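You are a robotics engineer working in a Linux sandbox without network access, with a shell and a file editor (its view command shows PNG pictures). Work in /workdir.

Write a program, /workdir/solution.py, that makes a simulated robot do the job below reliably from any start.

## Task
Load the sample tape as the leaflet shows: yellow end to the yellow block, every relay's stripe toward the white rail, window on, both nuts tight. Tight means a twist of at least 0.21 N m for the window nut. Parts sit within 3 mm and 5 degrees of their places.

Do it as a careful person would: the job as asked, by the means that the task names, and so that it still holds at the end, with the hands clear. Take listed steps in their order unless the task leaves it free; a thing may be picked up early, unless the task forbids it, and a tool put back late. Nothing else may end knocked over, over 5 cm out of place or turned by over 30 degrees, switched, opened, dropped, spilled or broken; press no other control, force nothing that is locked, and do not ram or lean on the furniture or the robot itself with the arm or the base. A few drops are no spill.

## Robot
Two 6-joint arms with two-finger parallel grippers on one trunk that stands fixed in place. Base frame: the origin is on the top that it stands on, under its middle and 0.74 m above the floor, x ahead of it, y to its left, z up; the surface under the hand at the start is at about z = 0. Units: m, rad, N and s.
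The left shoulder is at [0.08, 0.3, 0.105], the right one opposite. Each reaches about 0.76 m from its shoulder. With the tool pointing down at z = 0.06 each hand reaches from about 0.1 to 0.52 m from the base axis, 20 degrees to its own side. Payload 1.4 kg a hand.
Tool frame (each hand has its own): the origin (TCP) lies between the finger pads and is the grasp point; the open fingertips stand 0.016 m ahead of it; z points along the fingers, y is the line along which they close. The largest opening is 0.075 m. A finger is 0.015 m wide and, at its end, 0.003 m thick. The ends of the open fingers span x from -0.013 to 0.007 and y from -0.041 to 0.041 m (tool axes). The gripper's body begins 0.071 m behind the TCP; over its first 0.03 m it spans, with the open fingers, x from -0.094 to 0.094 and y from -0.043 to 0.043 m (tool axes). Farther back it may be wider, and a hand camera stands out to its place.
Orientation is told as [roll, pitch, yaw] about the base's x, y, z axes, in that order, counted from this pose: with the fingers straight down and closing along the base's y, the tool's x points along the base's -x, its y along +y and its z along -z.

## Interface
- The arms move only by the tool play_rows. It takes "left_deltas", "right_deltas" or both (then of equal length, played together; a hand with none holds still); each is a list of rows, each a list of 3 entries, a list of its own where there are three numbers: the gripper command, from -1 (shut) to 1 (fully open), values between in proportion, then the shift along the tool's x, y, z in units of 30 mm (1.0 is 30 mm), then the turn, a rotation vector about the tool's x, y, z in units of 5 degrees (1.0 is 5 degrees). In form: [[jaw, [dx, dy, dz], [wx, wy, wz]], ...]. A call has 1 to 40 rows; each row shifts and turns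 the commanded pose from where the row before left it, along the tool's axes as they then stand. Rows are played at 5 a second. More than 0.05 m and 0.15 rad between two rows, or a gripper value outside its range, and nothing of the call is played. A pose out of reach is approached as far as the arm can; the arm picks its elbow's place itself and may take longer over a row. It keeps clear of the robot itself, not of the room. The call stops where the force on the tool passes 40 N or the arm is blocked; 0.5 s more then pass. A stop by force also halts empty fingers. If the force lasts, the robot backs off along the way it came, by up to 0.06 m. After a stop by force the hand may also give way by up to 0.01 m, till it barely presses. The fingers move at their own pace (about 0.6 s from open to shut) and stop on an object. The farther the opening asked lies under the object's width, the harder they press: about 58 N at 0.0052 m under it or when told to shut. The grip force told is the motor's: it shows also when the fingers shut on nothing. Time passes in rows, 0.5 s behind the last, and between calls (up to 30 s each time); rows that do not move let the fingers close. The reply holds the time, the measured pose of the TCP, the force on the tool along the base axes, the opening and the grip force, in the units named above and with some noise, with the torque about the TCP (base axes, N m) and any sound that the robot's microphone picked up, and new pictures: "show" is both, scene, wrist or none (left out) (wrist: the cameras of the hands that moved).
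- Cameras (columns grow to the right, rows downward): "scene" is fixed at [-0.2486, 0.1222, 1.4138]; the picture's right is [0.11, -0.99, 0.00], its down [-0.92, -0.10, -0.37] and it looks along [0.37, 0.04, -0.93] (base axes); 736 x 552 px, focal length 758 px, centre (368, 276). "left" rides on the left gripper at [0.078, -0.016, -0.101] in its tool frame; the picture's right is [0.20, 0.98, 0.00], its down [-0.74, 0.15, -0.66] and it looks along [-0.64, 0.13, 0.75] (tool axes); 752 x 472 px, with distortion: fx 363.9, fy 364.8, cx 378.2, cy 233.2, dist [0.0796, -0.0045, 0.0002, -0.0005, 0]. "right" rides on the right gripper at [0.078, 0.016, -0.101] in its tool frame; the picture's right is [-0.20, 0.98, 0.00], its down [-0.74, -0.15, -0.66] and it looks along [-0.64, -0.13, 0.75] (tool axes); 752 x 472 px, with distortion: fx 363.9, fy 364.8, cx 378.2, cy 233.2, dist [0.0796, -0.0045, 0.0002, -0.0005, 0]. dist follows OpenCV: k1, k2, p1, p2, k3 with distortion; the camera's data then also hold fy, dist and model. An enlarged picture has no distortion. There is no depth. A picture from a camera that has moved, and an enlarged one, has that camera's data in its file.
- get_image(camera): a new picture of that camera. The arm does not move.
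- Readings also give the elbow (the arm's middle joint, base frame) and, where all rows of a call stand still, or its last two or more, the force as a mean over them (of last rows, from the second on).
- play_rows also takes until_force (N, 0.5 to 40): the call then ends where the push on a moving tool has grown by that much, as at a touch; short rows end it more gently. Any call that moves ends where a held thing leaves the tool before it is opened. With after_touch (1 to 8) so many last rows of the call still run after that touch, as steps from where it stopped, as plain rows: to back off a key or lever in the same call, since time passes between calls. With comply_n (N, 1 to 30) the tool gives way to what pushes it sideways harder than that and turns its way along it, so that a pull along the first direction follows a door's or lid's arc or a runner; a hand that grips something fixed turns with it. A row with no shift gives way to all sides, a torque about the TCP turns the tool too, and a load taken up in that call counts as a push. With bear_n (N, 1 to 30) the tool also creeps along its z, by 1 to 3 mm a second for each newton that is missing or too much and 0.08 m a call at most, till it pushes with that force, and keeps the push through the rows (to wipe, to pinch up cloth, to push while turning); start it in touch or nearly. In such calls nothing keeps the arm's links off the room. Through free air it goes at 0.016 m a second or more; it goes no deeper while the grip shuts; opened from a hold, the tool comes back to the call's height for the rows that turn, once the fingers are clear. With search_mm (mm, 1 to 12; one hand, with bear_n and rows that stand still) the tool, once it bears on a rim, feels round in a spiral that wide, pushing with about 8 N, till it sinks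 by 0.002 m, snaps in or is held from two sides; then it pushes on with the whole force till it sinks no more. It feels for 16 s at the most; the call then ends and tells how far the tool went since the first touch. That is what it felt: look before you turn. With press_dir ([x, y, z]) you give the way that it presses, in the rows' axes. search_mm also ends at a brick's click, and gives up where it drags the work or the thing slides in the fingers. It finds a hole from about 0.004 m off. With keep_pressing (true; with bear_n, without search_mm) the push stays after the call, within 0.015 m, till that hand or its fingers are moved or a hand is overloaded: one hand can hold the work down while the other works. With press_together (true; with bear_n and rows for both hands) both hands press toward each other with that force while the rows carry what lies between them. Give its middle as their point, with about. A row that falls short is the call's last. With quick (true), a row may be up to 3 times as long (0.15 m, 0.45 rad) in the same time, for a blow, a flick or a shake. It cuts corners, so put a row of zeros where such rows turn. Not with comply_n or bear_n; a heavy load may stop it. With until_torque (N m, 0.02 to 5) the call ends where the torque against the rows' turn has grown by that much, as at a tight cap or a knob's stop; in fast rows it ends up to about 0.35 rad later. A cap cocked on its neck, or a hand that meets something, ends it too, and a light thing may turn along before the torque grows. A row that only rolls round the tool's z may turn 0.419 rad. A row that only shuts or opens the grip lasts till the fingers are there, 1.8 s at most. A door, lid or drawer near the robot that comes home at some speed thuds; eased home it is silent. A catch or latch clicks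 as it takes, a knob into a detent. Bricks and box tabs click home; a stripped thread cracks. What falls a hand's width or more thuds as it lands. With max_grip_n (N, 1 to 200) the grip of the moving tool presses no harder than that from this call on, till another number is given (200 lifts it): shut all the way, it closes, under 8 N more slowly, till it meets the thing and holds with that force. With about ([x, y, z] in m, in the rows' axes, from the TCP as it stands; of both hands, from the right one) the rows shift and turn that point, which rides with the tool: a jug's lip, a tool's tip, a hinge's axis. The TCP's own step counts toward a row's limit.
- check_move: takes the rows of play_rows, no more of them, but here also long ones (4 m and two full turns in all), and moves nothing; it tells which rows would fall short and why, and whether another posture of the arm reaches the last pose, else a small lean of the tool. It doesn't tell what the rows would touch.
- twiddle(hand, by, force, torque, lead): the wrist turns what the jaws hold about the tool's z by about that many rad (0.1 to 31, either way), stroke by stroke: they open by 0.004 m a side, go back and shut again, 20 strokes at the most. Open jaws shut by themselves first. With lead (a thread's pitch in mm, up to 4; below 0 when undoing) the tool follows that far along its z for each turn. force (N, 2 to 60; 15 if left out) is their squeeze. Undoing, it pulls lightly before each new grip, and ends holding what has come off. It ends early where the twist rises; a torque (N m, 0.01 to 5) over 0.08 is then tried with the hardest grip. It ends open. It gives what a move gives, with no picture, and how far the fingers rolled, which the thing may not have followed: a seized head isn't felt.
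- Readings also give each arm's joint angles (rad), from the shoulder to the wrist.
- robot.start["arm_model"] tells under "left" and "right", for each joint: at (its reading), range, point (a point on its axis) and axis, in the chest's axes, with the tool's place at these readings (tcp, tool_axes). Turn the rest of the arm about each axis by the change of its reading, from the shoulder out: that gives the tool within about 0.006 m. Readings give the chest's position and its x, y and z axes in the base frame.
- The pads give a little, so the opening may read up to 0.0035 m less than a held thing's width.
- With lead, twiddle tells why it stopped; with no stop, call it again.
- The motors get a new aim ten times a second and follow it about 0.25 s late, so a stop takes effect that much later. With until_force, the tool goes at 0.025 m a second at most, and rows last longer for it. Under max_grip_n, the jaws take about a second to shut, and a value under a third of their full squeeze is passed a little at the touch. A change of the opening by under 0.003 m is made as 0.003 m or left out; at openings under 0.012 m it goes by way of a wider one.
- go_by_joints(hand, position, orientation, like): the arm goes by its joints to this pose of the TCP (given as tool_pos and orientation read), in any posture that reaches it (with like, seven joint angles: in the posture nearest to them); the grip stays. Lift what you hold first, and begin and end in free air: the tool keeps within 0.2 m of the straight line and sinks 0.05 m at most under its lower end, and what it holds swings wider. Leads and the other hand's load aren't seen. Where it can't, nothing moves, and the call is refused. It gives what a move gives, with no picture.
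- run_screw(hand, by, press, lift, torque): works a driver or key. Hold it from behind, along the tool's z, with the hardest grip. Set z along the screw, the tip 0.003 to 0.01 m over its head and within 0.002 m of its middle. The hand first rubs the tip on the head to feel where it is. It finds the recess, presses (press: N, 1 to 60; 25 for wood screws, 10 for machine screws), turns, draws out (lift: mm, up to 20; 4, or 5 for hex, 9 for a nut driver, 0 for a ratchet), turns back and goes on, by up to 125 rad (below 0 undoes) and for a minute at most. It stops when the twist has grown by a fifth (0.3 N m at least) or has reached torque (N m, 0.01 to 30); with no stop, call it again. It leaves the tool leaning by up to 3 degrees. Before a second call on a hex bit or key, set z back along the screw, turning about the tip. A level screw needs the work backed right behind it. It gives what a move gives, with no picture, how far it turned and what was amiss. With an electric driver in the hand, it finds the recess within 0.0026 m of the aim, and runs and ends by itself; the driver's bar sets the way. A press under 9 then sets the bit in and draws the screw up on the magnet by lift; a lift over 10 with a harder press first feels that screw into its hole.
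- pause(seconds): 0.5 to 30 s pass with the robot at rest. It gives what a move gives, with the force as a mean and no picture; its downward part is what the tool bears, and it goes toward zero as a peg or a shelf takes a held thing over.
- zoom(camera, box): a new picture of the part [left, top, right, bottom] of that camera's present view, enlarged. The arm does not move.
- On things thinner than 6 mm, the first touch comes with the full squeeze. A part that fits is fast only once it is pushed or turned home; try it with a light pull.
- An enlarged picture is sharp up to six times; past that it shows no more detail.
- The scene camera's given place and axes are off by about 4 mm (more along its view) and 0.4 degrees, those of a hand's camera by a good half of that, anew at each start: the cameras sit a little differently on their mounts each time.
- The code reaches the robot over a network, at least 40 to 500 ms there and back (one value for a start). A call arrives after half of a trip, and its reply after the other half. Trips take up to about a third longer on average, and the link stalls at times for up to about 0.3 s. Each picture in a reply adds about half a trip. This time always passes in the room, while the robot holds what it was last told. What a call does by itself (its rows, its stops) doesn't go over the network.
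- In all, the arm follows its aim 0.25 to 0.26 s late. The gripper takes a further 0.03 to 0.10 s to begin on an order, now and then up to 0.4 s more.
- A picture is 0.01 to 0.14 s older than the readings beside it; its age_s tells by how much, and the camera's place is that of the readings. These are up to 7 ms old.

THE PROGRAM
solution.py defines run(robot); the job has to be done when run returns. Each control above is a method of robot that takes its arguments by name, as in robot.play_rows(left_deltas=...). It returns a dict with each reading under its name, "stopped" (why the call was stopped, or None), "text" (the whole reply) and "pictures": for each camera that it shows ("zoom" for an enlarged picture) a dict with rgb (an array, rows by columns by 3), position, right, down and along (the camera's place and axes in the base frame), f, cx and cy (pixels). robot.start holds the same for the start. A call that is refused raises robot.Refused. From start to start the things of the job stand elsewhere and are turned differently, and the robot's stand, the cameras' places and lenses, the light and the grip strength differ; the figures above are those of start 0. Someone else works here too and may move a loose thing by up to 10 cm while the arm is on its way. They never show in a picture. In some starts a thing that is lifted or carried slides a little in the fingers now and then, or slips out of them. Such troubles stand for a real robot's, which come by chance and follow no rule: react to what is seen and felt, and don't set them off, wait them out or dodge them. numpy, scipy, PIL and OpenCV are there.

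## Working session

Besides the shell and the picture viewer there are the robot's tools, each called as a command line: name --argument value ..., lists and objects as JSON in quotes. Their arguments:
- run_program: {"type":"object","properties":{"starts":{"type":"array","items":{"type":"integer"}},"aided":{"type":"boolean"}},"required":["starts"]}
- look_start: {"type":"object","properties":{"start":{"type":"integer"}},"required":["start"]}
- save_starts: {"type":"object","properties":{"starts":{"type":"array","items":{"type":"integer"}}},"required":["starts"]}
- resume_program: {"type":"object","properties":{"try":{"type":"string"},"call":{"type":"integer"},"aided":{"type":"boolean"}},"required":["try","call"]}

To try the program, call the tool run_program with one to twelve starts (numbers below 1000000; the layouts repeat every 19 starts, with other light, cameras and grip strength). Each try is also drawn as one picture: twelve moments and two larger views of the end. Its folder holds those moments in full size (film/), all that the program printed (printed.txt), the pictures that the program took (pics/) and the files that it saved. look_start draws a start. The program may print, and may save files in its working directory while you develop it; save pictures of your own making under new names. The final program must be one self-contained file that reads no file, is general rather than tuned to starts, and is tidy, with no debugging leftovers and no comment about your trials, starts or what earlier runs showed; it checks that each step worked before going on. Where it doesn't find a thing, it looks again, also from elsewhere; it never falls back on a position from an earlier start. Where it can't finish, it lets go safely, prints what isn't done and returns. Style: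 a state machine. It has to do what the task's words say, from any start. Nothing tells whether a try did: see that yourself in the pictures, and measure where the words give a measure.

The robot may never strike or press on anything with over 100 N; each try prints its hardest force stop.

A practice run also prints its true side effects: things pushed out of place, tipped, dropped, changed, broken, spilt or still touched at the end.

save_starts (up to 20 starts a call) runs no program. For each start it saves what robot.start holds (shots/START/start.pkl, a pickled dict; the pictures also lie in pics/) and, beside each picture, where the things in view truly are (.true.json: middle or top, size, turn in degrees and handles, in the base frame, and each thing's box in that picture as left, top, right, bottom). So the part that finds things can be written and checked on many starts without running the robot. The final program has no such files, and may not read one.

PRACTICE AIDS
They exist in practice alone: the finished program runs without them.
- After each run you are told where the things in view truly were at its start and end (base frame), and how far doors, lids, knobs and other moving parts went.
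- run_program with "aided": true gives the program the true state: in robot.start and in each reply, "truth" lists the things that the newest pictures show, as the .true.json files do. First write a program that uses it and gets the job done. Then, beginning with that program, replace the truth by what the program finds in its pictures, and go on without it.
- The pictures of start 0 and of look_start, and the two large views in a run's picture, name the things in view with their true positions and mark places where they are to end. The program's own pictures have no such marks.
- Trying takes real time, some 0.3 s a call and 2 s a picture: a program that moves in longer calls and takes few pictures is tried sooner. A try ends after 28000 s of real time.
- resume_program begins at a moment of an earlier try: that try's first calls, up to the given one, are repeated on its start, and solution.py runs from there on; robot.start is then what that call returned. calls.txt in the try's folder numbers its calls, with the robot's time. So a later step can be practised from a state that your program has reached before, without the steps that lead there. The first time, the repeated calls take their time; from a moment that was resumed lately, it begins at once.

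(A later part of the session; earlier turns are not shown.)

```bash
cd /workdir; cat src/arm.py
```

```text
# ---------------------------------------------------------------- the arms

class Trouble(Exception):
    """A step did not go as it should."""


class Thing:
    def __init__(self, kind, pose):
        self.kind, self.shape, self.pose, self.score = kind, kind.shape, pose, 0.0

    @property
    def place(self):
        return self.pose[:3, 3]


class Room:
    """What is known to stand on the table."""

    def __init__(self):
        self.things = [Thing(BODY, np.eye(4))]

    def gap(self, points, without=(), floor=True):
        """How far each point is from the table and the things on it, up to 5 cm."""
        gap = np.minimum(points[..., 2] + (0 if floor else 1), 0.05)
        for thing in self.things:
            if thing not in without:
                local = carry(inverse(thing.pose), points)
                near = ((local > thing.shape.low - 0.05) & (local < thing.shape.high + 0.05)).all(-1)
                gap[near] = np.minimum(gap[near], thing.shape.gap(local[near]))
        return gap


# An arm's errors: offsets of its six joints, their give under load, the shift of its foot, and a twist of its tool.
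GIVE = DEG * np.array([0, 0.1, 0.08, 0.33, 0.2, 0.2])
ERROR_SPREAD = np.r_[DEG * np.array([1, 1.2, 1.2, 2, 2, 3, 0.001, 0.1, 0.1, 0.3, 0.5, 0.5]), [2 * MM] * 3, [MM] * 3, [0.2 * DEG] * 3]
LINK_MASS = (0, 1.0, 0.9, 0.4, 0.35, 0.7)
MOST_LEAD = np.array([9 * MM, 9 * MM, 9 * MM, 1.5 * DEG])
BACK_OFF, LIFT = shift(-0.035 * EZ), shift(0.035 * EZ)
PARKED = DEG * np.array([-45, -16, 91, 80, 60, 60])


class Arm:
    """One arm. `read` is the tool's pose as the motors tell it, `pose` where the tool is reckoned to be in truth."""

    def __init__(self, robot, side, room):
        self.robot, self.side, self.room = robot, side, room
        self.kin = Kinematics(robot.start["arm_model"][side], np.array(robot.start["chest position"]))
        self.errors = np.zeros(len(ERROR_SPREAD))
        self.take(robot.start)
        lens = robot.start["pictures"][side]
        self.view, self.centre, self.f = np.array(lens["rgb"].shape[1::-1], float), np.array([lens["cx"], lens["cy"]]), lens["f"]
        self.mount = inverse(self.read) @ camera_pose(lens)
        self.aim, self.adrift, self.jaw = self.read, True, FULL_OPENING
        self.held, self.in_hand = None, None

    def take(self, reply):
        side = self.side
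        self.read = frame(Rotation.from_euler("xyz", reply[side + "_orientation"]).as_matrix() @ TOOL_DOWN, reply[side + "_tool_pos"])
        self.q, self.opening = self.kin.joints(self.read), reply[side + "_opening"]
        self.push, self.twist = reply[side + "_contact_force"][2], reply[side + "_wrist_torque"][2]

    def bend(self, q, errors):
        """By how much the joints truly stand off their readings."""
        kin = self.kin
        links = kin.links(q)
        centres = [*((kin.points[k] + kin.points[k + 1]) / 2 for k in range(3)), (kin.points[3] + kin.wrist0) / 2,
                   kin.wrist0, kin.wrist0 + 0.07 * kin.tool0[:3, 2]]
        mass, moment, load = 0, 0, np.zeros(q.shape)
        for k in range(5, 0, -1):
            mass, moment = mass + LINK_MASS[k], moment + LINK_MASS[k] * carry(links[k], centres[k])
            load[..., k] = dot(rotate(links[k], kin.axes[k]), np.cross(moment - mass * carry(links[k], kin.points[k]), -9.81 * EZ))
        return errors[:6] + (GIVE + errors[6:12]) * load

    def true_pose(self, q, errors=None):
        errors = self.errors if errors is None else errors
        return shift(errors[12:15]) @ self.kin.tool(q + self.bend(q, errors)) @ untwist(errors[15:])

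    def joints(self, pose):
        """The readings at which the tool truly has this pose."""
        q = self.kin.joints(shift(-self.errors[12:15]) @ pose @ inverse(untwist(self.errors[15:])))
        return q - self.bend(q - self.errors[:6], self.errors)

    @property
    def pose(self):
        return self.true_pose(self.q)

    def strain(self, pose):
        """0 for a pose in easy reach, growing toward the ends of the joints' ranges, and infinite beyond."""
        q = self.joints(pose)
        margin = np.minimum(self.kin.margin(q), (q[..., 2] - 12 * DEG) / 2)
        wrist = carry(pose, carry(inverse(self.kin.tool0), self.kin.wrist0))
        aloof = length((wrist - self.kin.base * [1, -1, 0])[..., :2]) > 0.22
        return np.where((margin > 4 * DEG) & (np.abs(q[..., 0]) < 125 * DEG) & aloof, np.exp(-margin / (7 * DEG)), np.inf)

    def play(self, aims, **options):
        """Commands the tool through these poses, in the motors' terms, one row each. False if a rise of torque ends that."""
        for first in range(0, len(aims), 40):
            rows = []
            for aim in aims[first:first + 40]:
                step, self.aim = twist(inverse(self.aim) @ aim), aim
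                rows.append([float(np.clip(2 * self.jaw / FULL_OPENING - 1, -1, 1)), (step[:3] / 0.03).tolist(), (step[3:] / (5 * DEG)).tolist()])
            try:
                reply = self.robot.play_rows(**{self.side + "_deltas": rows}, **options)
            except self.robot.Refused as refusal:
                reply = {"stopped": str(refusal)}
            else:
                self.take(reply)
            if reply["stopped"] or "short by" in reply["text"]:
                self.aim, self.adrift = self.read, True
                if "until_torque" in options and "torque" in str(reply["stopped"]):
                    return False
                raise Trouble("%s arm: %s" % (self.side, reply["stopped"] or "out of reach"))
        return True

    def steps(self, q0, q1, stride=0.04, angle=0.13):
        """Joint angles from q0 to q1, near enough to each other for rows."""
        T = self.kin.tool(np.linspace(q0, q1, 9))
        moves = inverse(T[:-1]) @ T[1:]
        count = 8 * max(length(moves[:, :3, 3]).max() / stride, Rotation.from_matrix(moves[:, :3, :3]).magnitude().max() / angle)
        return np.linspace(q0, q1, int(count) + 2)[1:]

    def outline(self):
        """Points of the hand and of what it holds, in the tool's axes, and the room that each should keep."""
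        points, room = hand_points(max(self.jaw, self.opening))
        if self.held:
            extra = carry(self.in_hand, self.held.kind.hull)
            points, room = np.vstack([points, extra]), np.r_[room, np.zeros(len(extra))]
        return points, room

    def spare(self, poses, *without):
        """How much room the hand and what it holds have to spare in each of these poses."""
        points, keep = self.outline()
        return (self.room.gap(carry(poses[:, None], points), [self.held, *without]) - keep).min(1)

    def travel(self, goal):
        """Goes to a pose, or to joint angles, by the shortest of several routes that keeps clear of things."""
        if self.adrift:
            with suppress(self.robot.Refused):
                angles = Rotation.from_matrix(self.aim[:3, :3] @ TOOL_DOWN).as_euler("xyz")
                self.take(self.robot.go_by_joints(hand=self.side, position=self.aim[:3, 3].tolist(), orientation=angles.tolist()))
                self.adrift = False
        start, end = self.kin.joints(self.aim), goal if goal.ndim == 1 else self.joints(goal)
        points, _ = self.outline()

        def raised(q, height):
            T = self.true_pose(q)
            return np.clip(self.joints(shift(max(height - T[2, 3], 0) * EZ) @ T), self.kin.low + 5 * DEG, self.kin.high - 5 * DEG)

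        def tucked(q):
            return np.r_[np.clip(q[0], -90 * DEG, 50 * DEG), DEG * np.array([-5, 95, 80, 90]), q[5]]

        def cost(path):
            T = self.true_pose(path)
            where = carry(T[:, None], points)
            gap = np.minimum(self.room.gap(where, [self.held]), where[..., 2] - 0.03)
            wanted = np.minimum(0.03, np.minimum(*(gap[k].min() + 0.3 * length(where - where[k]).max(1) for k in (0, -1))))
            return len(path) + 4000 * np.maximum(wanted - gap.min(1), 0).max()

        routes = [[]] + [[raised(start, h), raised(end, h)] for h in (0.11, 0.15)]
        routes.append([raised(start, 0.13), tucked(start), tucked(end), raised(end, 0.13)])
        routes = [list(zip([start] + via, via + [end])) for via in routes]
        route = min(routes, key=lambda legs: cost(np.vstack([start] + [self.steps(a, b, 0.02, 0.1) for a, b in legs])))
        self.play(self.kin.tool(np.vstack([self.steps(a, b) for a, b in route] + [end])))

    def glide(self, goal, stride=0.012, lead=np.zeros(4), **options):
        """Goes straight to a pose nearby. The command may lead it by a shift and a yaw."""
        start, end = self.aim, self.kin.tool(self.joints(goal))
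        end = shift(lead[:3]) @ spin(EZ, lead[3], end[:3, 3]) @ end
        distance, angle = apart(start, end)
        count = int(max(distance / stride, angle / 0.08)) + 1
        self.play([between(start, end, (k + 1) / count) for k in range(count)], **options)

    def follow(self, goal):
        """Goes to a pose nearby, on the assumption that the soft joints will trail their command as they do now."""
        self.glide(goal, 0.005, np.clip(offset(self.read, self.aim), -MOST_LEAD, MOST_LEAD))

    def miss(self, goal):
        return offset(self.pose, goal)

    def sink(self, goal, most, size=None):
        """Lowers the tool to a pose in short steps that also mend its place; False if it bears on something with the most
        force allowed. Joints that keep their direction keep their lag, so it never goes up. Given the size of what it holds,
        it takes its time to have the ends of that within a millimetre."""
        for _ in range(10):
            miss = self.miss(goal)
            height, aside = -miss[2], size and length(miss[:2]) + abs(miss[3]) * size / 2 > MM
            LOG("step", off=np.r_[miss[:3], 0, 0, miss[3]], push=self.push)
            if self.push > most or height < (-MM if aside else MM):
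                break
            stride = 0.5 * MM if aside and height < 2 * MM else min(max(2 * MM, height / 2), height)
            self.follow(shift((height - stride) * EZ) @ goal)
        return self.push <= most

    def rub(self, radius):
        """Circles the command, so that a thing that bears on a rim slides over its place and drops in."""
        self.play([*(shift(radius * around(np.arange(13) * np.pi / 6)) @ self.aim), self.aim])

    def rise(self):
        """Lifts the tool, or draws it back where it cannot go straight up."""
        ways = np.array([LIFT @ self.pose, self.pose @ BACK_OFF])
        self.glide(ways[np.argmax(np.isfinite(self.strain(ways)))])

    def fingers(self, opening, **options):
        self.jaw = opening
        self.play([self.aim], **options)

    def look(self, point=None, span=None):
        """A picture from the hand's camera: its whole view, or a span of so many metres about a point."""
        corner, size = np.zeros(2), self.view
        if point is not None:
            local = carry(inverse(self.pose @ self.mount), point)
            scale = self.f / max(local[2], 0.05)
            size = self.view * np.clip(span * scale / self.view[1], 1 / 6, 1)
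            corner = np.clip(self.centre + scale * local[:2] - size / 2, 0, self.view - size)
        reply = self.robot.zoom(camera=self.side, box=[int(v) for v in (*corner, *(corner + size))])
        picture = Picture(reply["pictures"]["zoom"])
        picture.arm, picture.q, picture.opening = self, self.q, self.opening
        self.register(picture)
        return picture

    def register(self, picture):
        """Gives a picture of this arm its camera's true place and marks what the hand hides in it."""
        picture.tool = self.true_pose(picture.q)
        picture.pose = picture.tool @ self.mount
        picture.hidden[:] = 0
        hide_fingers(picture, picture.opening)

    def find_mount(self, pictures):
        """Finds how the camera sits on the hand from the fingers in its pictures."""
        for picture in pictures:
            picture.pose = self.mount
            picture.hidden[:] = 0
        fit = Fit(pictures, finger_shape(pictures[0].opening), np.eye(4), (16, 12, 8, 6, 4, 3, 2), [3 * MM] * 3 + [0.25 * DEG] * 3)
        if fit.score > 0.4:
            self.mount = inverse(fit.pose) @ self.mount
        for picture in pictures:
            self.register(picture)
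        return fit

    def viewpoints(self, point, distances):
        """Tool poses in reach from which the camera has a point in clear view, their joint angles, and how flat each view is."""
        yaw, way, tilt, distance = (a.ravel() for a in np.meshgrid(
            np.arange(0, 360, 20) * DEG, np.arange(0, 360, 45) * DEG, np.array([0, 14, 28, 42]) * DEG, distances))
        R = (spin(around(way), tilt) @ spin(EZ, yaw))[:, :3, :3] @ TOOL_DOWN
        T = frame(R, point - rotate(R, carry(self.mount, distance[:, None] * unit([0, -0.3, 1]))))
        T = T[((tilt > 0) | (way == 0)) & (self.strain(T) < 0.5)]
        eye = carry(T, self.mount[:3, 3])
        sight = point + np.linspace(0.4, 1, 7)[:, None] * (eye - point)[:, None]
        clear = (self.spare(T) > 0.018) & (carry(T[:, None], self.outline()[0])[..., 2].min(1) > 0.07)
        clear &= self.room.gap(sight, [self.held]).min(1) > 0.01
        return T[clear], self.joints(T[clear]), np.arccos(unit(eye - point)[clear, 2])


def calibrate(arms, sightings, jig):
    """Finds the arms' errors and the jig's pose from sightings of it: (picture, fit, its pose in the camera's axes)."""
    count = len(ERROR_SPREAD)
    play = np.diag(np.square([MM] * 3 + [0.2 * DEG] * 3))
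    whiten = np.array([np.linalg.inv(np.linalg.cholesky(np.linalg.inv(fit.information) + play)) for _, fit, _ in sightings])
    owner = np.array([arms.index(picture.arm) for picture, _, _ in sightings])
    q, seen = np.array([picture.q for picture, _, _ in sightings]), np.array([pose for _, _, pose in sightings])

    def jig_pose(x):
        return shift([x[-3], x[-2], 0]) @ spin(EZ, x[-1])

    def misfit(x):
        off = np.zeros((len(q), 4, 4))
        for k, arm in enumerate(arms):
            mine = owner == k
            if mine.any():
                off[mine] = inverse(jig_pose(x)) @ arm.true_pose(q[mine], ERROR_SPREAD * x[k * count:(k + 1) * count]) @ arm.mount @ seen[mine]
        off = np.einsum("nij,nj->ni", whiten, np.hstack([off[:, :3, 3], Rotation.from_matrix(off[:, :3, :3]).as_rotvec()]))
        return np.r_[(off / (1 + dot(off, off)[:, None] / 40) ** 0.25).ravel(), x[:-3]]

    x = least_squares(misfit, np.r_[np.concatenate([arm.errors / ERROR_SPREAD for arm in arms]), jig.place[:2], heading(jig.pose)], x_scale="jac").x
    for k, arm in enumerate(arms):
        arm.errors = ERROR_SPREAD * x[k * count:(k + 1) * count]
    jig.pose = jig_pose(x)
    return misfit(x)[:6 * len(q)].reshape(-1, 6)
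```

```bash
cd /workdir; cat src/vis.py src/parts.py
```

```text
# ---------------------------------------------------------------- pictures and the shapes in them

WARM, PALE, DARK, BLUE = range(4)


def ramp(value, low, high):
    return np.clip((value - low) / (high - low), 0, 1)


def camera_pose(data):
    axes = np.column_stack([data["right"], data["down"], data["along"]])
    return frame(Rotation.from_matrix(axes).as_matrix(), data["position"])


def sample(image, pixels):
    pixels = np.asarray(pixels, np.float32)
    flat = pixels.reshape(len(pixels), -1, 2)
    values = cv2.remap(image, flat[..., 0], flat[..., 1], cv2.INTER_LINEAR, borderMode=cv2.BORDER_REPLICATE)
    return values.reshape(pixels.shape[:-1] + image.shape[2:])


def directions(tone):
    """For each of eight directions, how much of an edge lies across it at or next to each pixel."""
    gx, gy = cv2.Sobel(tone, -1, 1, 0) / 4, cv2.Sobel(tone, -1, 0, 1) / 4
    xx, xy, yy = dot(gx, gx), dot(gx, gy), dot(gy, gy)
    strength, angle = (xx + yy) / (xx + yy + 0.15 ** 2), 0.5 * np.arctan2(2 * xy, xx - yy)
    layers = (cv2.dilate(strength * np.cos(angle - k * np.pi / 8) ** 8, np.ones((3, 3), np.uint8)) for k in range(8))
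    return np.array([cv2.GaussianBlur(layer, (0, 0), 0.8) for layer in layers], np.float32)


def direction_index(across):
    return np.round(np.arctan2(across[..., 1], across[..., 0]) * 8 / np.pi).astype(int) % 8


class Picture:
    """A picture without distortion, with the place of its camera."""

    def __init__(self, data):
        self.rgb, self.pose = data["rgb"], camera_pose(data)
        self.f, self.centre = data["f"], np.array([data["cx"], data["cy"]]) - 0.5
        self.height, self.width = self.rgb.shape[:2]
        self.hidden = np.zeros((self.height, self.width), np.uint8)
        self.tone = cv2.GaussianBlur(np.log(self.rgb.astype(np.float32) + 40), (0, 0), 0.7)
        self.layers = {}

    @cached_property
    def colours(self):
        """How orange or yellow, how white, how black and how blue each pixel is."""
        r, g, b = cv2.split(cv2.GaussianBlur(self.rgb.astype(np.float32), (0, 0), 0.7))
        least, most = np.minimum(np.minimum(r, g), b), np.maximum(np.maximum(r, g), b)
        return cv2.merge([ramp((r - b) / (r + 15), 0.27, 0.42) * ramp((r + 5) / (g + 5), 0.88, 0.98),
                          ramp(least, 90, 210) * ramp(least / (most + 1), 0.7, 0.85),
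                          ramp(most, 90, 40), ramp((b - r) / (b + 15), 0.25, 0.45) * ramp((b + 5) / (g + 5), 1.05, 1.25)])

    @property
    def eye(self):
        return self.pose[:3, 3]

    def scale(self, point):
        """Pixels to a millimetre at a point."""
        return MM * self.f / length(point - self.eye)

    def pixels(self, points):
        """Pixels of points that are given in the camera's axes."""
        return self.centre + self.f * points[..., :2] / np.maximum(points[..., 2:], 1e-3)

    def project(self, points):
        return self.pixels(carry(inverse(self.pose), points))

    def rays(self, pixels):
        xy = (np.asarray(pixels, float) - self.centre) / self.f
        return rotate(self.pose, np.concatenate([xy, np.ones_like(xy[..., :1])], -1))

    def at_height(self, pixels, z):
        rays = self.rays(pixels)
        return self.eye + rays * (z - self.eye[2]) / np.minimum(rays[..., 2:], -1e-3)

    def shows(self, pixels, border=3):
        u, v = np.moveaxis(np.round(pixels).astype(int), -1, 0)
        inside = (u >= border) & (v >= border) & (u < self.width - border) & (v < self.height - border)
        return inside & (self.hidden[np.clip(v, 0, self.height - 1), np.clip(u, 0, self.width - 1)] == 0)

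    def sees(self, points, others=()):
        """Which of the points are in view and not behind one of the other things."""
        seen = self.shows(self.project(points)) & (dot(points - self.eye, self.pose[:3, 2]) > 0.02)
        for other in others:
            back = inverse(other.pose)
            seen &= ~other.shape.covers(carry(back, points), carry(back, self.eye))
        return seen

    def swung(self, pose, step):
        """The pose turned about the camera so that it appears shifted by so many pixels."""
        pixel = self.project(pose[:3, 3])
        return spin(np.cross(unit(self.rays(pixel)), unit(self.rays(pixel + step))), 1.0, self.eye) @ pose


class Shape:
    """A part's edges (points with the two faces that meet there), coloured spots and convex solids, drawn up in mm."""

    def __init__(self, spacing):
        self.spacing, self.rows, self.paints, self.solids = spacing, [], [], []

    def edge(self, a, b, n1, n2=None, weight=1.0, smooth=False):
        a, b = np.asarray(a, float), np.asarray(b, float)
        count = max(1, int(round(length(b - a) / self.spacing)))
        for s in (np.arange(count) + 0.5) / count:
            self.rows.append(np.r_[MM * (a + s * (b - a)), unit(b - a), n1, n1 if n2 is None else n2, smooth, weight])

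    def outline(self, corners, normal, weight=1.0):
        for a, b in zip(corners, corners[1:] + corners[:1]):
            self.edge(a, b, normal, weight=weight)

    def patch(self, x0, x1, y0, y1, z, weight=1.0):
        self.outline([(x0, y0, z), (x1, y0, z), (x1, y1, z), (x0, y1, z)], EZ, weight)

    def paint(self, low, high, normal, colour, present=1, spacing=None):
        """A flat field, between two corners, that has a colour or lacks it."""
        size = np.subtract(high, low)
        counts = np.maximum(np.round(np.abs(size) / (spacing or 2 * self.spacing)), 1).astype(int)
        area = np.prod(np.abs(size[size != 0])) / counts.prod()
        for cell in np.ndindex(*counts):
            self.paints.append(np.r_[MM * (low + size * (np.array(cell) + 0.5) / counts), normal, colour, present, area])

    def block(self, low, high):
        self.solids.append((np.vstack([np.eye(3), -np.eye(3)]), MM * np.r_[np.maximum(low, high), -np.minimum(low, high)]))

    def box(self, low, high, bevel=0.0, foot=0.3, weight=1.0, solid=True):
        low, high = np.minimum(low, high), np.maximum(low, high)
        ends = {-1: low + bevel, 1: high - bevel}
        if solid:
            self.block(low + bevel / 2, high - bevel / 2)
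        for k in range(3):
            i, j = (k + 1) % 3, (k + 2) % 3
            for si, sj in ((-1, -1), (-1, 1), (1, -1), (1, 1)):
                a = np.zeros(3)
                a[i], a[j] = ends[si][i], ends[sj][j]
                b = a.copy()
                a[k], b[k] = ends[-1][k], ends[1][k]
                n1, n2 = si * np.eye(3)[i], sj * np.eye(3)[j]
                share = weight * (foot if (n1 + n2)[2] < 0 else 1.0)
                if share and bevel:
                    for n in (n1, n2):
                        self.edge(a + bevel * n, b + bevel * n, n, unit(n1 + n2), share)
                elif share:
                    self.edge(a, b, n1, n2, share)

    def ring(self, x, y, z, radius, face1, face2, weight=1.0):
        """A circle between two faces, each given by the outward and the upward part of its normal."""
        count = max(12, int(round(2 * np.pi * radius / self.spacing)))
        for out in around(np.arange(count) * 2 * np.pi / count):
            normals = [unit(r * out + h * EZ) for r, h in (face1, face2)]
            self.rows.append(np.r_[MM * (np.array([x, y, z]) + radius * out), np.cross(EZ, out), normals[0], normals[1], 0, weight])

    def lathe(self, x, y, profile, weights):
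        """A round body from its (radius, height) points, lowest first, with a weight for the circle at each."""
        faces = [(0, -1)] + [(z1 - z0, r0 - r1) for (r0, z0), (r1, z1) in zip(profile, profile[1:])] + [(0, 1)]
        for k, (radius, z) in enumerate(profile):
            if weights[k]:
                self.ring(x, y, z, radius, faces[k], faces[k + 1], weights[k])
        step, axis, sides = np.pi / 24, np.array([x, y, 0]), around(np.arange(12) * np.pi / 6)
        for (r0, z0), (r1, z1) in zip(profile, profile[1:]):
            if r0 == r1:
                for a in np.arange(48) * step:
                    p = axis + r0 * around(a)
                    self.edge(p + z0 * EZ, p + z1 * EZ, around(a - step / 2), around(a + step / 2), smooth=True)
                self.solids.append((np.vstack([sides, EZ, -EZ]), MM * np.r_[sides @ axis + 0.95 * r0, z1, -z0]))

    def finish(self):
        rows, paints = np.array(self.rows), np.array(self.paints).reshape(-1, 9)
        self.points, self.tangents, self.n1, self.n2 = (rows[:, i:i + 3] for i in (0, 3, 6, 9))
        self.smooth, self.weight = rows[:, 12] > 0, rows[:, 13]
        self.spots, self.spot_normals = paints[:, :3], paints[:, 3:6]
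        self.colour, self.present, self.area = paints[:, 6].astype(int), paints[:, 7], paints[:, 8]
        self.low, self.high = self.points.min(0), self.points.max(0)
        return self

    def gap(self, points):
        """About how far each point is from the solids; below zero inside one."""
        return np.min([(points @ normals.T - offsets).max(-1) for normals, offsets in self.solids], 0)

    def covers(self, points, eye):
        """Which of the points lie behind one of the solids, seen from the eye."""
        sight, distance = unit(eye - points), length(eye - points)
        covered = np.zeros(len(points), bool)
        for normals, offsets in self.solids:
            rate, room = sight @ normals.T, offsets - 1e-4 - points @ normals.T
            t = room / np.where(np.abs(rate) < 1e-9, 1e-9, rate)
            covered |= np.maximum(np.where(rate < 0, t, 0).max(1), 0) < np.where(rate >= 0, t, distance[:, None]).min(1)
        return covered

    def visible(self, eye):
        """Indices of the edge points that can be seen from the eye."""
        d1, d2 = dot(self.n1, eye - self.points), dot(self.n2, eye - self.points)
        index = np.flatnonzero((d1 * d2 < 0) | ((d1 > 0) & ~self.smooth))
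        return index[~self.covers(self.points[index], eye)]

    def colouring(self, picture, pose, others=()):
        """For each colour of the shape that is in view, how well the picture bears it out, from 0 to 1."""
        if not len(self.spots):
            return {}
        eye, spots = carry(inverse(pose), picture.eye), carry(pose, self.spots)
        weight = self.area * np.maximum(dot(self.spot_normals, unit(eye - self.spots)) - 0.1, 0) * picture.sees(spots, others)
        found = sample(picture.colours, picture.project(spots))[np.arange(len(spots)), self.colour]
        agree = weight * (1 - np.abs(found - self.present))
        fields = {key: (self.colour == key[0]) & (self.present == key[1]) for key in set(zip(self.colour, self.present))}
        return {key: agree[field].sum() / weight[field].sum() for key, field in fields.items() if weight[field].sum() > 8}


class Edges:
    """The edge points of a shape as one picture should show them."""

    def __init__(self, picture, shape, pose, others=()):
        self.picture, self.seen = picture, inverse(picture.pose) @ pose
        index = shape.visible(inverse(self.seen)[:3, 3])
        self.index = index[picture.sees(carry(pose, shape.points[index]), others)]
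        self.points, self.weight = shape.points[self.index], shape.weight[self.index]
        self.local = carry(self.seen, self.points)
        self.pixels = picture.pixels(self.local)
        self.along = unit(picture.pixels(carry(self.seen, self.points + 1e-4 * shape.tangents[self.index])) - self.pixels)
        self.across = self.along[:, ::-1] * [-1, 1]

    def match(self, reach):
        """For each point, the offset to the likeliest edge within reach pixels and the trust in it."""
        line = self.pixels[:, None] + np.arange(-reach - 2, reach + 3)[None, :, None] * self.across[:, None]
        tone = sum(sample(self.picture.tone, line + s * self.along[:, None]) for s in (-1.5, 0, 1.5)) / 3
        strength = length(tone[:, 2:] - tone[:, :-2])
        left, mid, right = strength[:, :-2], strength[:, 1:-1], strength[:, 2:]
        steps = np.arange(-reach, reach + 1)
        trust = np.where((mid >= left) & (mid > right), mid ** 2 / (mid ** 2 + 0.1 ** 2), 0)
        best = np.argmax(trust * mid ** 0.4 * np.exp(-0.5 * (steps / (0.6 * reach)) ** 2), 1)
        left, mid, right, trust = (a[np.arange(len(best)), best] for a in (left, mid, right, trust))
        return steps[best] + np.clip(0.5 * (right - left) / np.maximum(2 * mid - left - right, 1e-6), -0.5, 0.5), trust

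    def slopes(self):
        """Pixels across each edge for a shift and a turn of the shape in its own axes."""
        (x, y, z), (nx, ny) = self.local.T, self.across.T
        push = (self.picture.f / z)[:, None] * np.column_stack([nx, ny, -(nx * x + ny * y) / z]) @ self.seen[:3, :3]
        return np.hstack([push, np.cross(self.points, push)])

    def slide(self, reach, shrink):
        """The shift, within reach pixels, that lays the points best on the picture's edges, and how well they lie."""
        picture, n = self.picture, int(reach / shrink) + 1
        if len(self.index) < 10:
            return np.zeros(2), 0.0
        if shrink not in picture.layers:
            picture.layers[shrink] = directions(cv2.resize(picture.tone, None, fx=1 / shrink, fy=1 / shrink, interpolation=cv2.INTER_AREA))
        layers = np.pad(picture.layers[shrink], ((0, 0), (n, n + 1), (n, n + 1)), constant_values=0.15)
        total = np.zeros((2 * n + 1, 2 * n + 1), np.float32)
        for k, (u, v), weight in zip(direction_index(self.across), ((self.pixels + 0.5) / shrink).astype(int), self.weight):
            total += weight * layers[k, v:v + 2 * n + 1, u:u + 2 * n + 1]
        v, u = np.unravel_index(np.argmax(total), total.shape)
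        return shrink * np.array([u - n, v - n], float), total[v, u] / self.weight.sum()


class Fit:
    """The pose near a guess in which a shape's edges lie best on the edges in the pictures; its score goes from 0 to 1."""

    def __init__(self, pictures, shape, guess, reaches, slack=(0.02,) * 3 + (0.3,) * 3, axes=np.eye(3), others=()):
        scaled = np.kron(np.eye(2), axes) / np.array(slack)[:, None]
        pose, prior = guess, scaled.T @ scaled
        self.pose, self.score, self.count, self.information = guess, 0.0, 0, prior
        for reach in reaches:
            views = [edges for edges in (Edges(picture, shape, pose, others) for picture in pictures) if len(edges.index) > 3]
            if not views:
                return
            offset, trust = map(np.concatenate, zip(*(edges.match(reach) for edges in views)))
            slopes, weight = np.vstack([edges.slopes() for edges in views]), np.concatenate([edges.weight for edges in views])
            drift, step, width = twist(inverse(guess) @ pose), np.zeros(6), 0.35 * reach
            for _ in range(4):
                w = weight * trust / (1 + ((offset - slopes @ step) / width) ** 2) ** 2 / (4 * width ** 2 + 2)
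                information = slopes.T @ (slopes * w[:, None]) + prior
                step = np.linalg.solve(information, slopes.T @ (w * offset) - prior @ drift)
            pose = pose @ untwist(step)
        self.pose, self.count, self.information = pose, len(offset), information
        self.score = float(weight @ (trust * np.exp(-0.5 * ((offset - slopes @ step) / (0.6 * reaches[-1])) ** 2)) / weight.sum())


# ---------------------------------------------------------------- the parts

STUD_X, STUD_TOP, BLOCK_TOP, PLATE_TOP = 0.122, 0.0585, 0.0375, 0.016
STRIP_HEIGHT, POCKET_PITCH = 0.021, 0.024


def jig_shape(spacing=3):
    """x from the yellow to the black block, y toward the white rail, z = 0 at the table."""
    s = Shape(spacing)
    s.box((-138, -45, 2), (138, 45, 16), 1.5)
    for end in (-1, 1):
        s.box((end * 106.5, -28, 14), (end * 138, 28, 37.5), 1.0, foot=0)
        s.box((end * 26, 15.15, 14), (end * 106.5, 43.15, 35.8), 0.8, foot=0)
        s.box((end * 26, -15.15, 14), (end * 106.5, -27.15, 35.8), 0.8, foot=0)
        s.lathe(end * 122, 0, [(4, 37.5), (4, 56.9), (3, 58.5)], (0.3, 0.5, 1))
        s.paint((end * 30, 18, 35.8), (end * 103, 40, 35.8), EZ, PALE, spacing=12)
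        s.paint((end * 109, -25, 37.5), (end * 135, 25, 37.5), EZ, WARM, end < 0, 7)
    s.patch(-136.5, -100.4, -41.5, -32.5, 16)
    return s.finish()


def strip_shape(spacing=2):
    """x from the yellow end on, z = 0 under the pockets."""
    s = Shape(spacing)
    s.patch(-106, 106, -22, 22, 21)
    for x in (np.arange(8) - 3.5) * 24:
        s.patch(x - 9.3, x + 9.3, -13.3, 13.3, 21)
        s.box((x - 9.85, -13.8, 0), (x + 9.85, 13.8, 20), foot=1, weight=0.3, solid=False)
        if x < 84:
            s.block((x + 9.3, -13.8, 0), (x + 14.7, 13.8, 21))
    s.edge((-94.2, -18, 21), (-94.2, 18, 21), EZ)
    for side in (-1, 1):
        s.block((-106, side * 13.3, 20.5), (106, side * 22, 21))
        s.block((-93.8, side * 13.3, 0), (93.8, side * 13.8, 21))
        s.block((side * 93.3, -13.3, 20.5), (side * 106, 13.3, 21))
        s.block((side * 93.3, -13.3, 0), (side * 93.8, 13.3, 21))
        s.edge((-106, side * 18, 21), (-94.2, side * 18, 21), EZ)
        s.paint((side * 96, -16, 21), (side * 104, 16, 21), EZ, WARM, side < 0)
    return s.finish()


def window_shape(spacing=3):
    s = Shape(spacing)
    for side in (-1, 1):
        s.box((-136, side * 26, 0), (136, side * 23, 5.1), 0.5, foot=1)
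        s.box((side * 136, -23, 0), (side * 133, 23, 5.1), 0.5, foot=1, weight=2)
        s.ring(side * 122, 0, 5, 4.9, (0, 1), (0, 1), 0.5)
        s.paint((-134, side * 24, 5.1), (134, side * 25, 5.1), EZ, BLUE, spacing=12)
    s.lathe(0, 0, [(8, 5), (8, 9), (11, 11), (11, 23), (9, 25)], (1, 0, 2, 2, 2))
    return s.finish()


def relay_shape(spacing=1):
    """The origin in its middle, the stripe toward +y."""
    s, x, y, z = Shape(spacing), 7.5, 6.5, 3.4
    s.box((-x, -12, -8.2), (x, 12, 9), 0.8, foot=1)
    s.edge((-7, y, 9), (7, y, 9), EZ, weight=2)
    s.edge((-7, 12, z), (7, 12, z), EY, weight=2)
    for side in (-1, 1):
        s.edge((side * x, y, z), (side * x, y, 8.2), side * EX, weight=2)
        s.edge((side * x, y, z), (side * x, 11.2, z), side * EX, weight=2)
        s.paint((side * x, -12, -8), (side * x, 12, z), side * EX, WARM, spacing=3.5)
        s.paint((side * x, -12, z), (side * x, y, 9), side * EX, WARM, spacing=3)
        s.paint((side * x, y, z), (side * x, 12, 9), side * EX, PALE, spacing=2.7)
    s.paint((-x, -12, 9), (x, y, 9), EZ, WARM, spacing=3)
    s.paint((-x, -12, -8), (x, -12, 9), -EY, WARM, spacing=3.3)
    s.paint((-x, 12, -8), (x, 12, z), EY, WARM, spacing=3.3)
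    s.paint((-x, y, 9), (x, 12, 9), EZ, PALE, spacing=2.7)
    s.paint((-x, 12, z), (x, 12, 9), EY, PALE, spacing=2.7)
    s.paint((-x, -12, -8.5), (x, 12, -8.5), -EZ, DARK, spacing=4)
    return s.finish()


def nut_shape(spacing=0.8):
    """The origin in the middle of its axis, the hub toward -z."""
    s = Shape(spacing)
    s.lathe(0, 0, [(9, -9), (9, -2.91), (14.55, -2.9), (14.55, 9)], (0.5, 0, 1, 1))
    s.ring(0, 0, 9, 4.24, (0, 1), (0, 1), 3)
    s.ring(0, 0, -9, 4.24, (0, -1), (0, -1), 3)
    return s.finish()


def leaflet_shape(spacing=6):
    """The origin in the middle of its foot; it leans back toward +y."""
    s = Shape(spacing)
    face = unit([0, -265, 134])
    s.outline([(-210, 0, 1), (210, 0, 1), (210, 134, 265), (-210, 134, 265)], face)
    s.solids.append((np.array([EX, -EX, EY, EZ, face]), MM * np.array([210, 210, 193, 265, 0])))
    return s.finish()


def body_shape():
    """The trunk and the feet of the arms."""
    s = Shape(50)
    s.lathe(0, 0, [(53, 0), (53, 55)], (1, 1))
    s.lathe(0, 0, [(28, 0), (28, 900)], (1, 1))
    for side in (-1, 1):
        s.lathe(60, 300 * side, [(50, 0), (50, 80), (82, 81), (82, 380)], (1, 0, 0, 1))
    return s.finish()


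PITCHES = wrap(np.arange(24) * 15 * DEG)
TIP = MM * np.array([0.8, 0, 16])
FACES = np.array([np.eye(4), spin(EY, np.pi / 2), spin(EY, -np.pi / 2), spin(EX, np.pi / 2), spin(EX, -np.pi / 2), spin(EX, np.pi)])


class Kind:
    """A kind of thing: its shape, and the fit score from which a sighting of it is believed."""

    def __init__(self, name, shape, belief=0.5, roughness=0.5):
        self.name, self.shape, self.belief, self.roughness = name, shape, belief, roughness
        self.hull = shape.points[::max(1, len(shape.points) // 60)]
        self.size = length(shape.high - shape.low)
        self.small = self.size < 0.06

    def held(self, yaws, widths, tip, force, faces=1, twins=1):
        """Its grips, by yaw and pitch: their widths (mm), the height of the fingertips in it (mm) and the squeeze (N).
        It can be set down on so many faces, and looks the same in so many turns."""
        upright = np.cos(PITCHES) > 0.8
        heights = MM * np.where(upright, tip + 5.5 * np.abs(np.sin(PITCHES)), 0)
        turned = spin(EZ, DEG * np.array(yaws))[:, None] @ frame(TOOL_DOWN) @ spin(EY, PITCHES)
        self.grips = shift(heights[:, None] * EZ) @ turned @ shift(-TIP)
        self.awkward = np.where(upright | self.small, 0.0, np.inf)
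        self.widths, self.force = MM * np.resize(widths, len(yaws)), force
        self.faces, self.twins = FACES[:faces], spin(EZ, np.arange(twins) * 2 * np.pi / twins)
        return self

    def foot(self, pose):
        """The height of its lowest point in a pose."""
        return (pose[..., 2, :3] @ self.shape.points.T).min(-1) + pose[..., 2, 3]


BODY, LEAFLET, JIG = Kind("robot", body_shape()), Kind("leaflet", leaflet_shape()), Kind("jig", jig_shape(), 0.4)
STRIP = Kind("strip", strip_shape()).held((0, 180), 44, 13, 200)
RELAY = Kind("relay", relay_shape()).held((0, 90, 180, 270), (24, 15), 1, 200, faces=5)
WINDOW = Kind("window", window_shape()).held(range(0, 360, 30), 22, 11, 200, twins=2)
NUT = Kind("nut", nut_shape(), 0.6, 1.1).held(range(0, 360, 30), 30, -1, 200, faces=2, twins=12)
```

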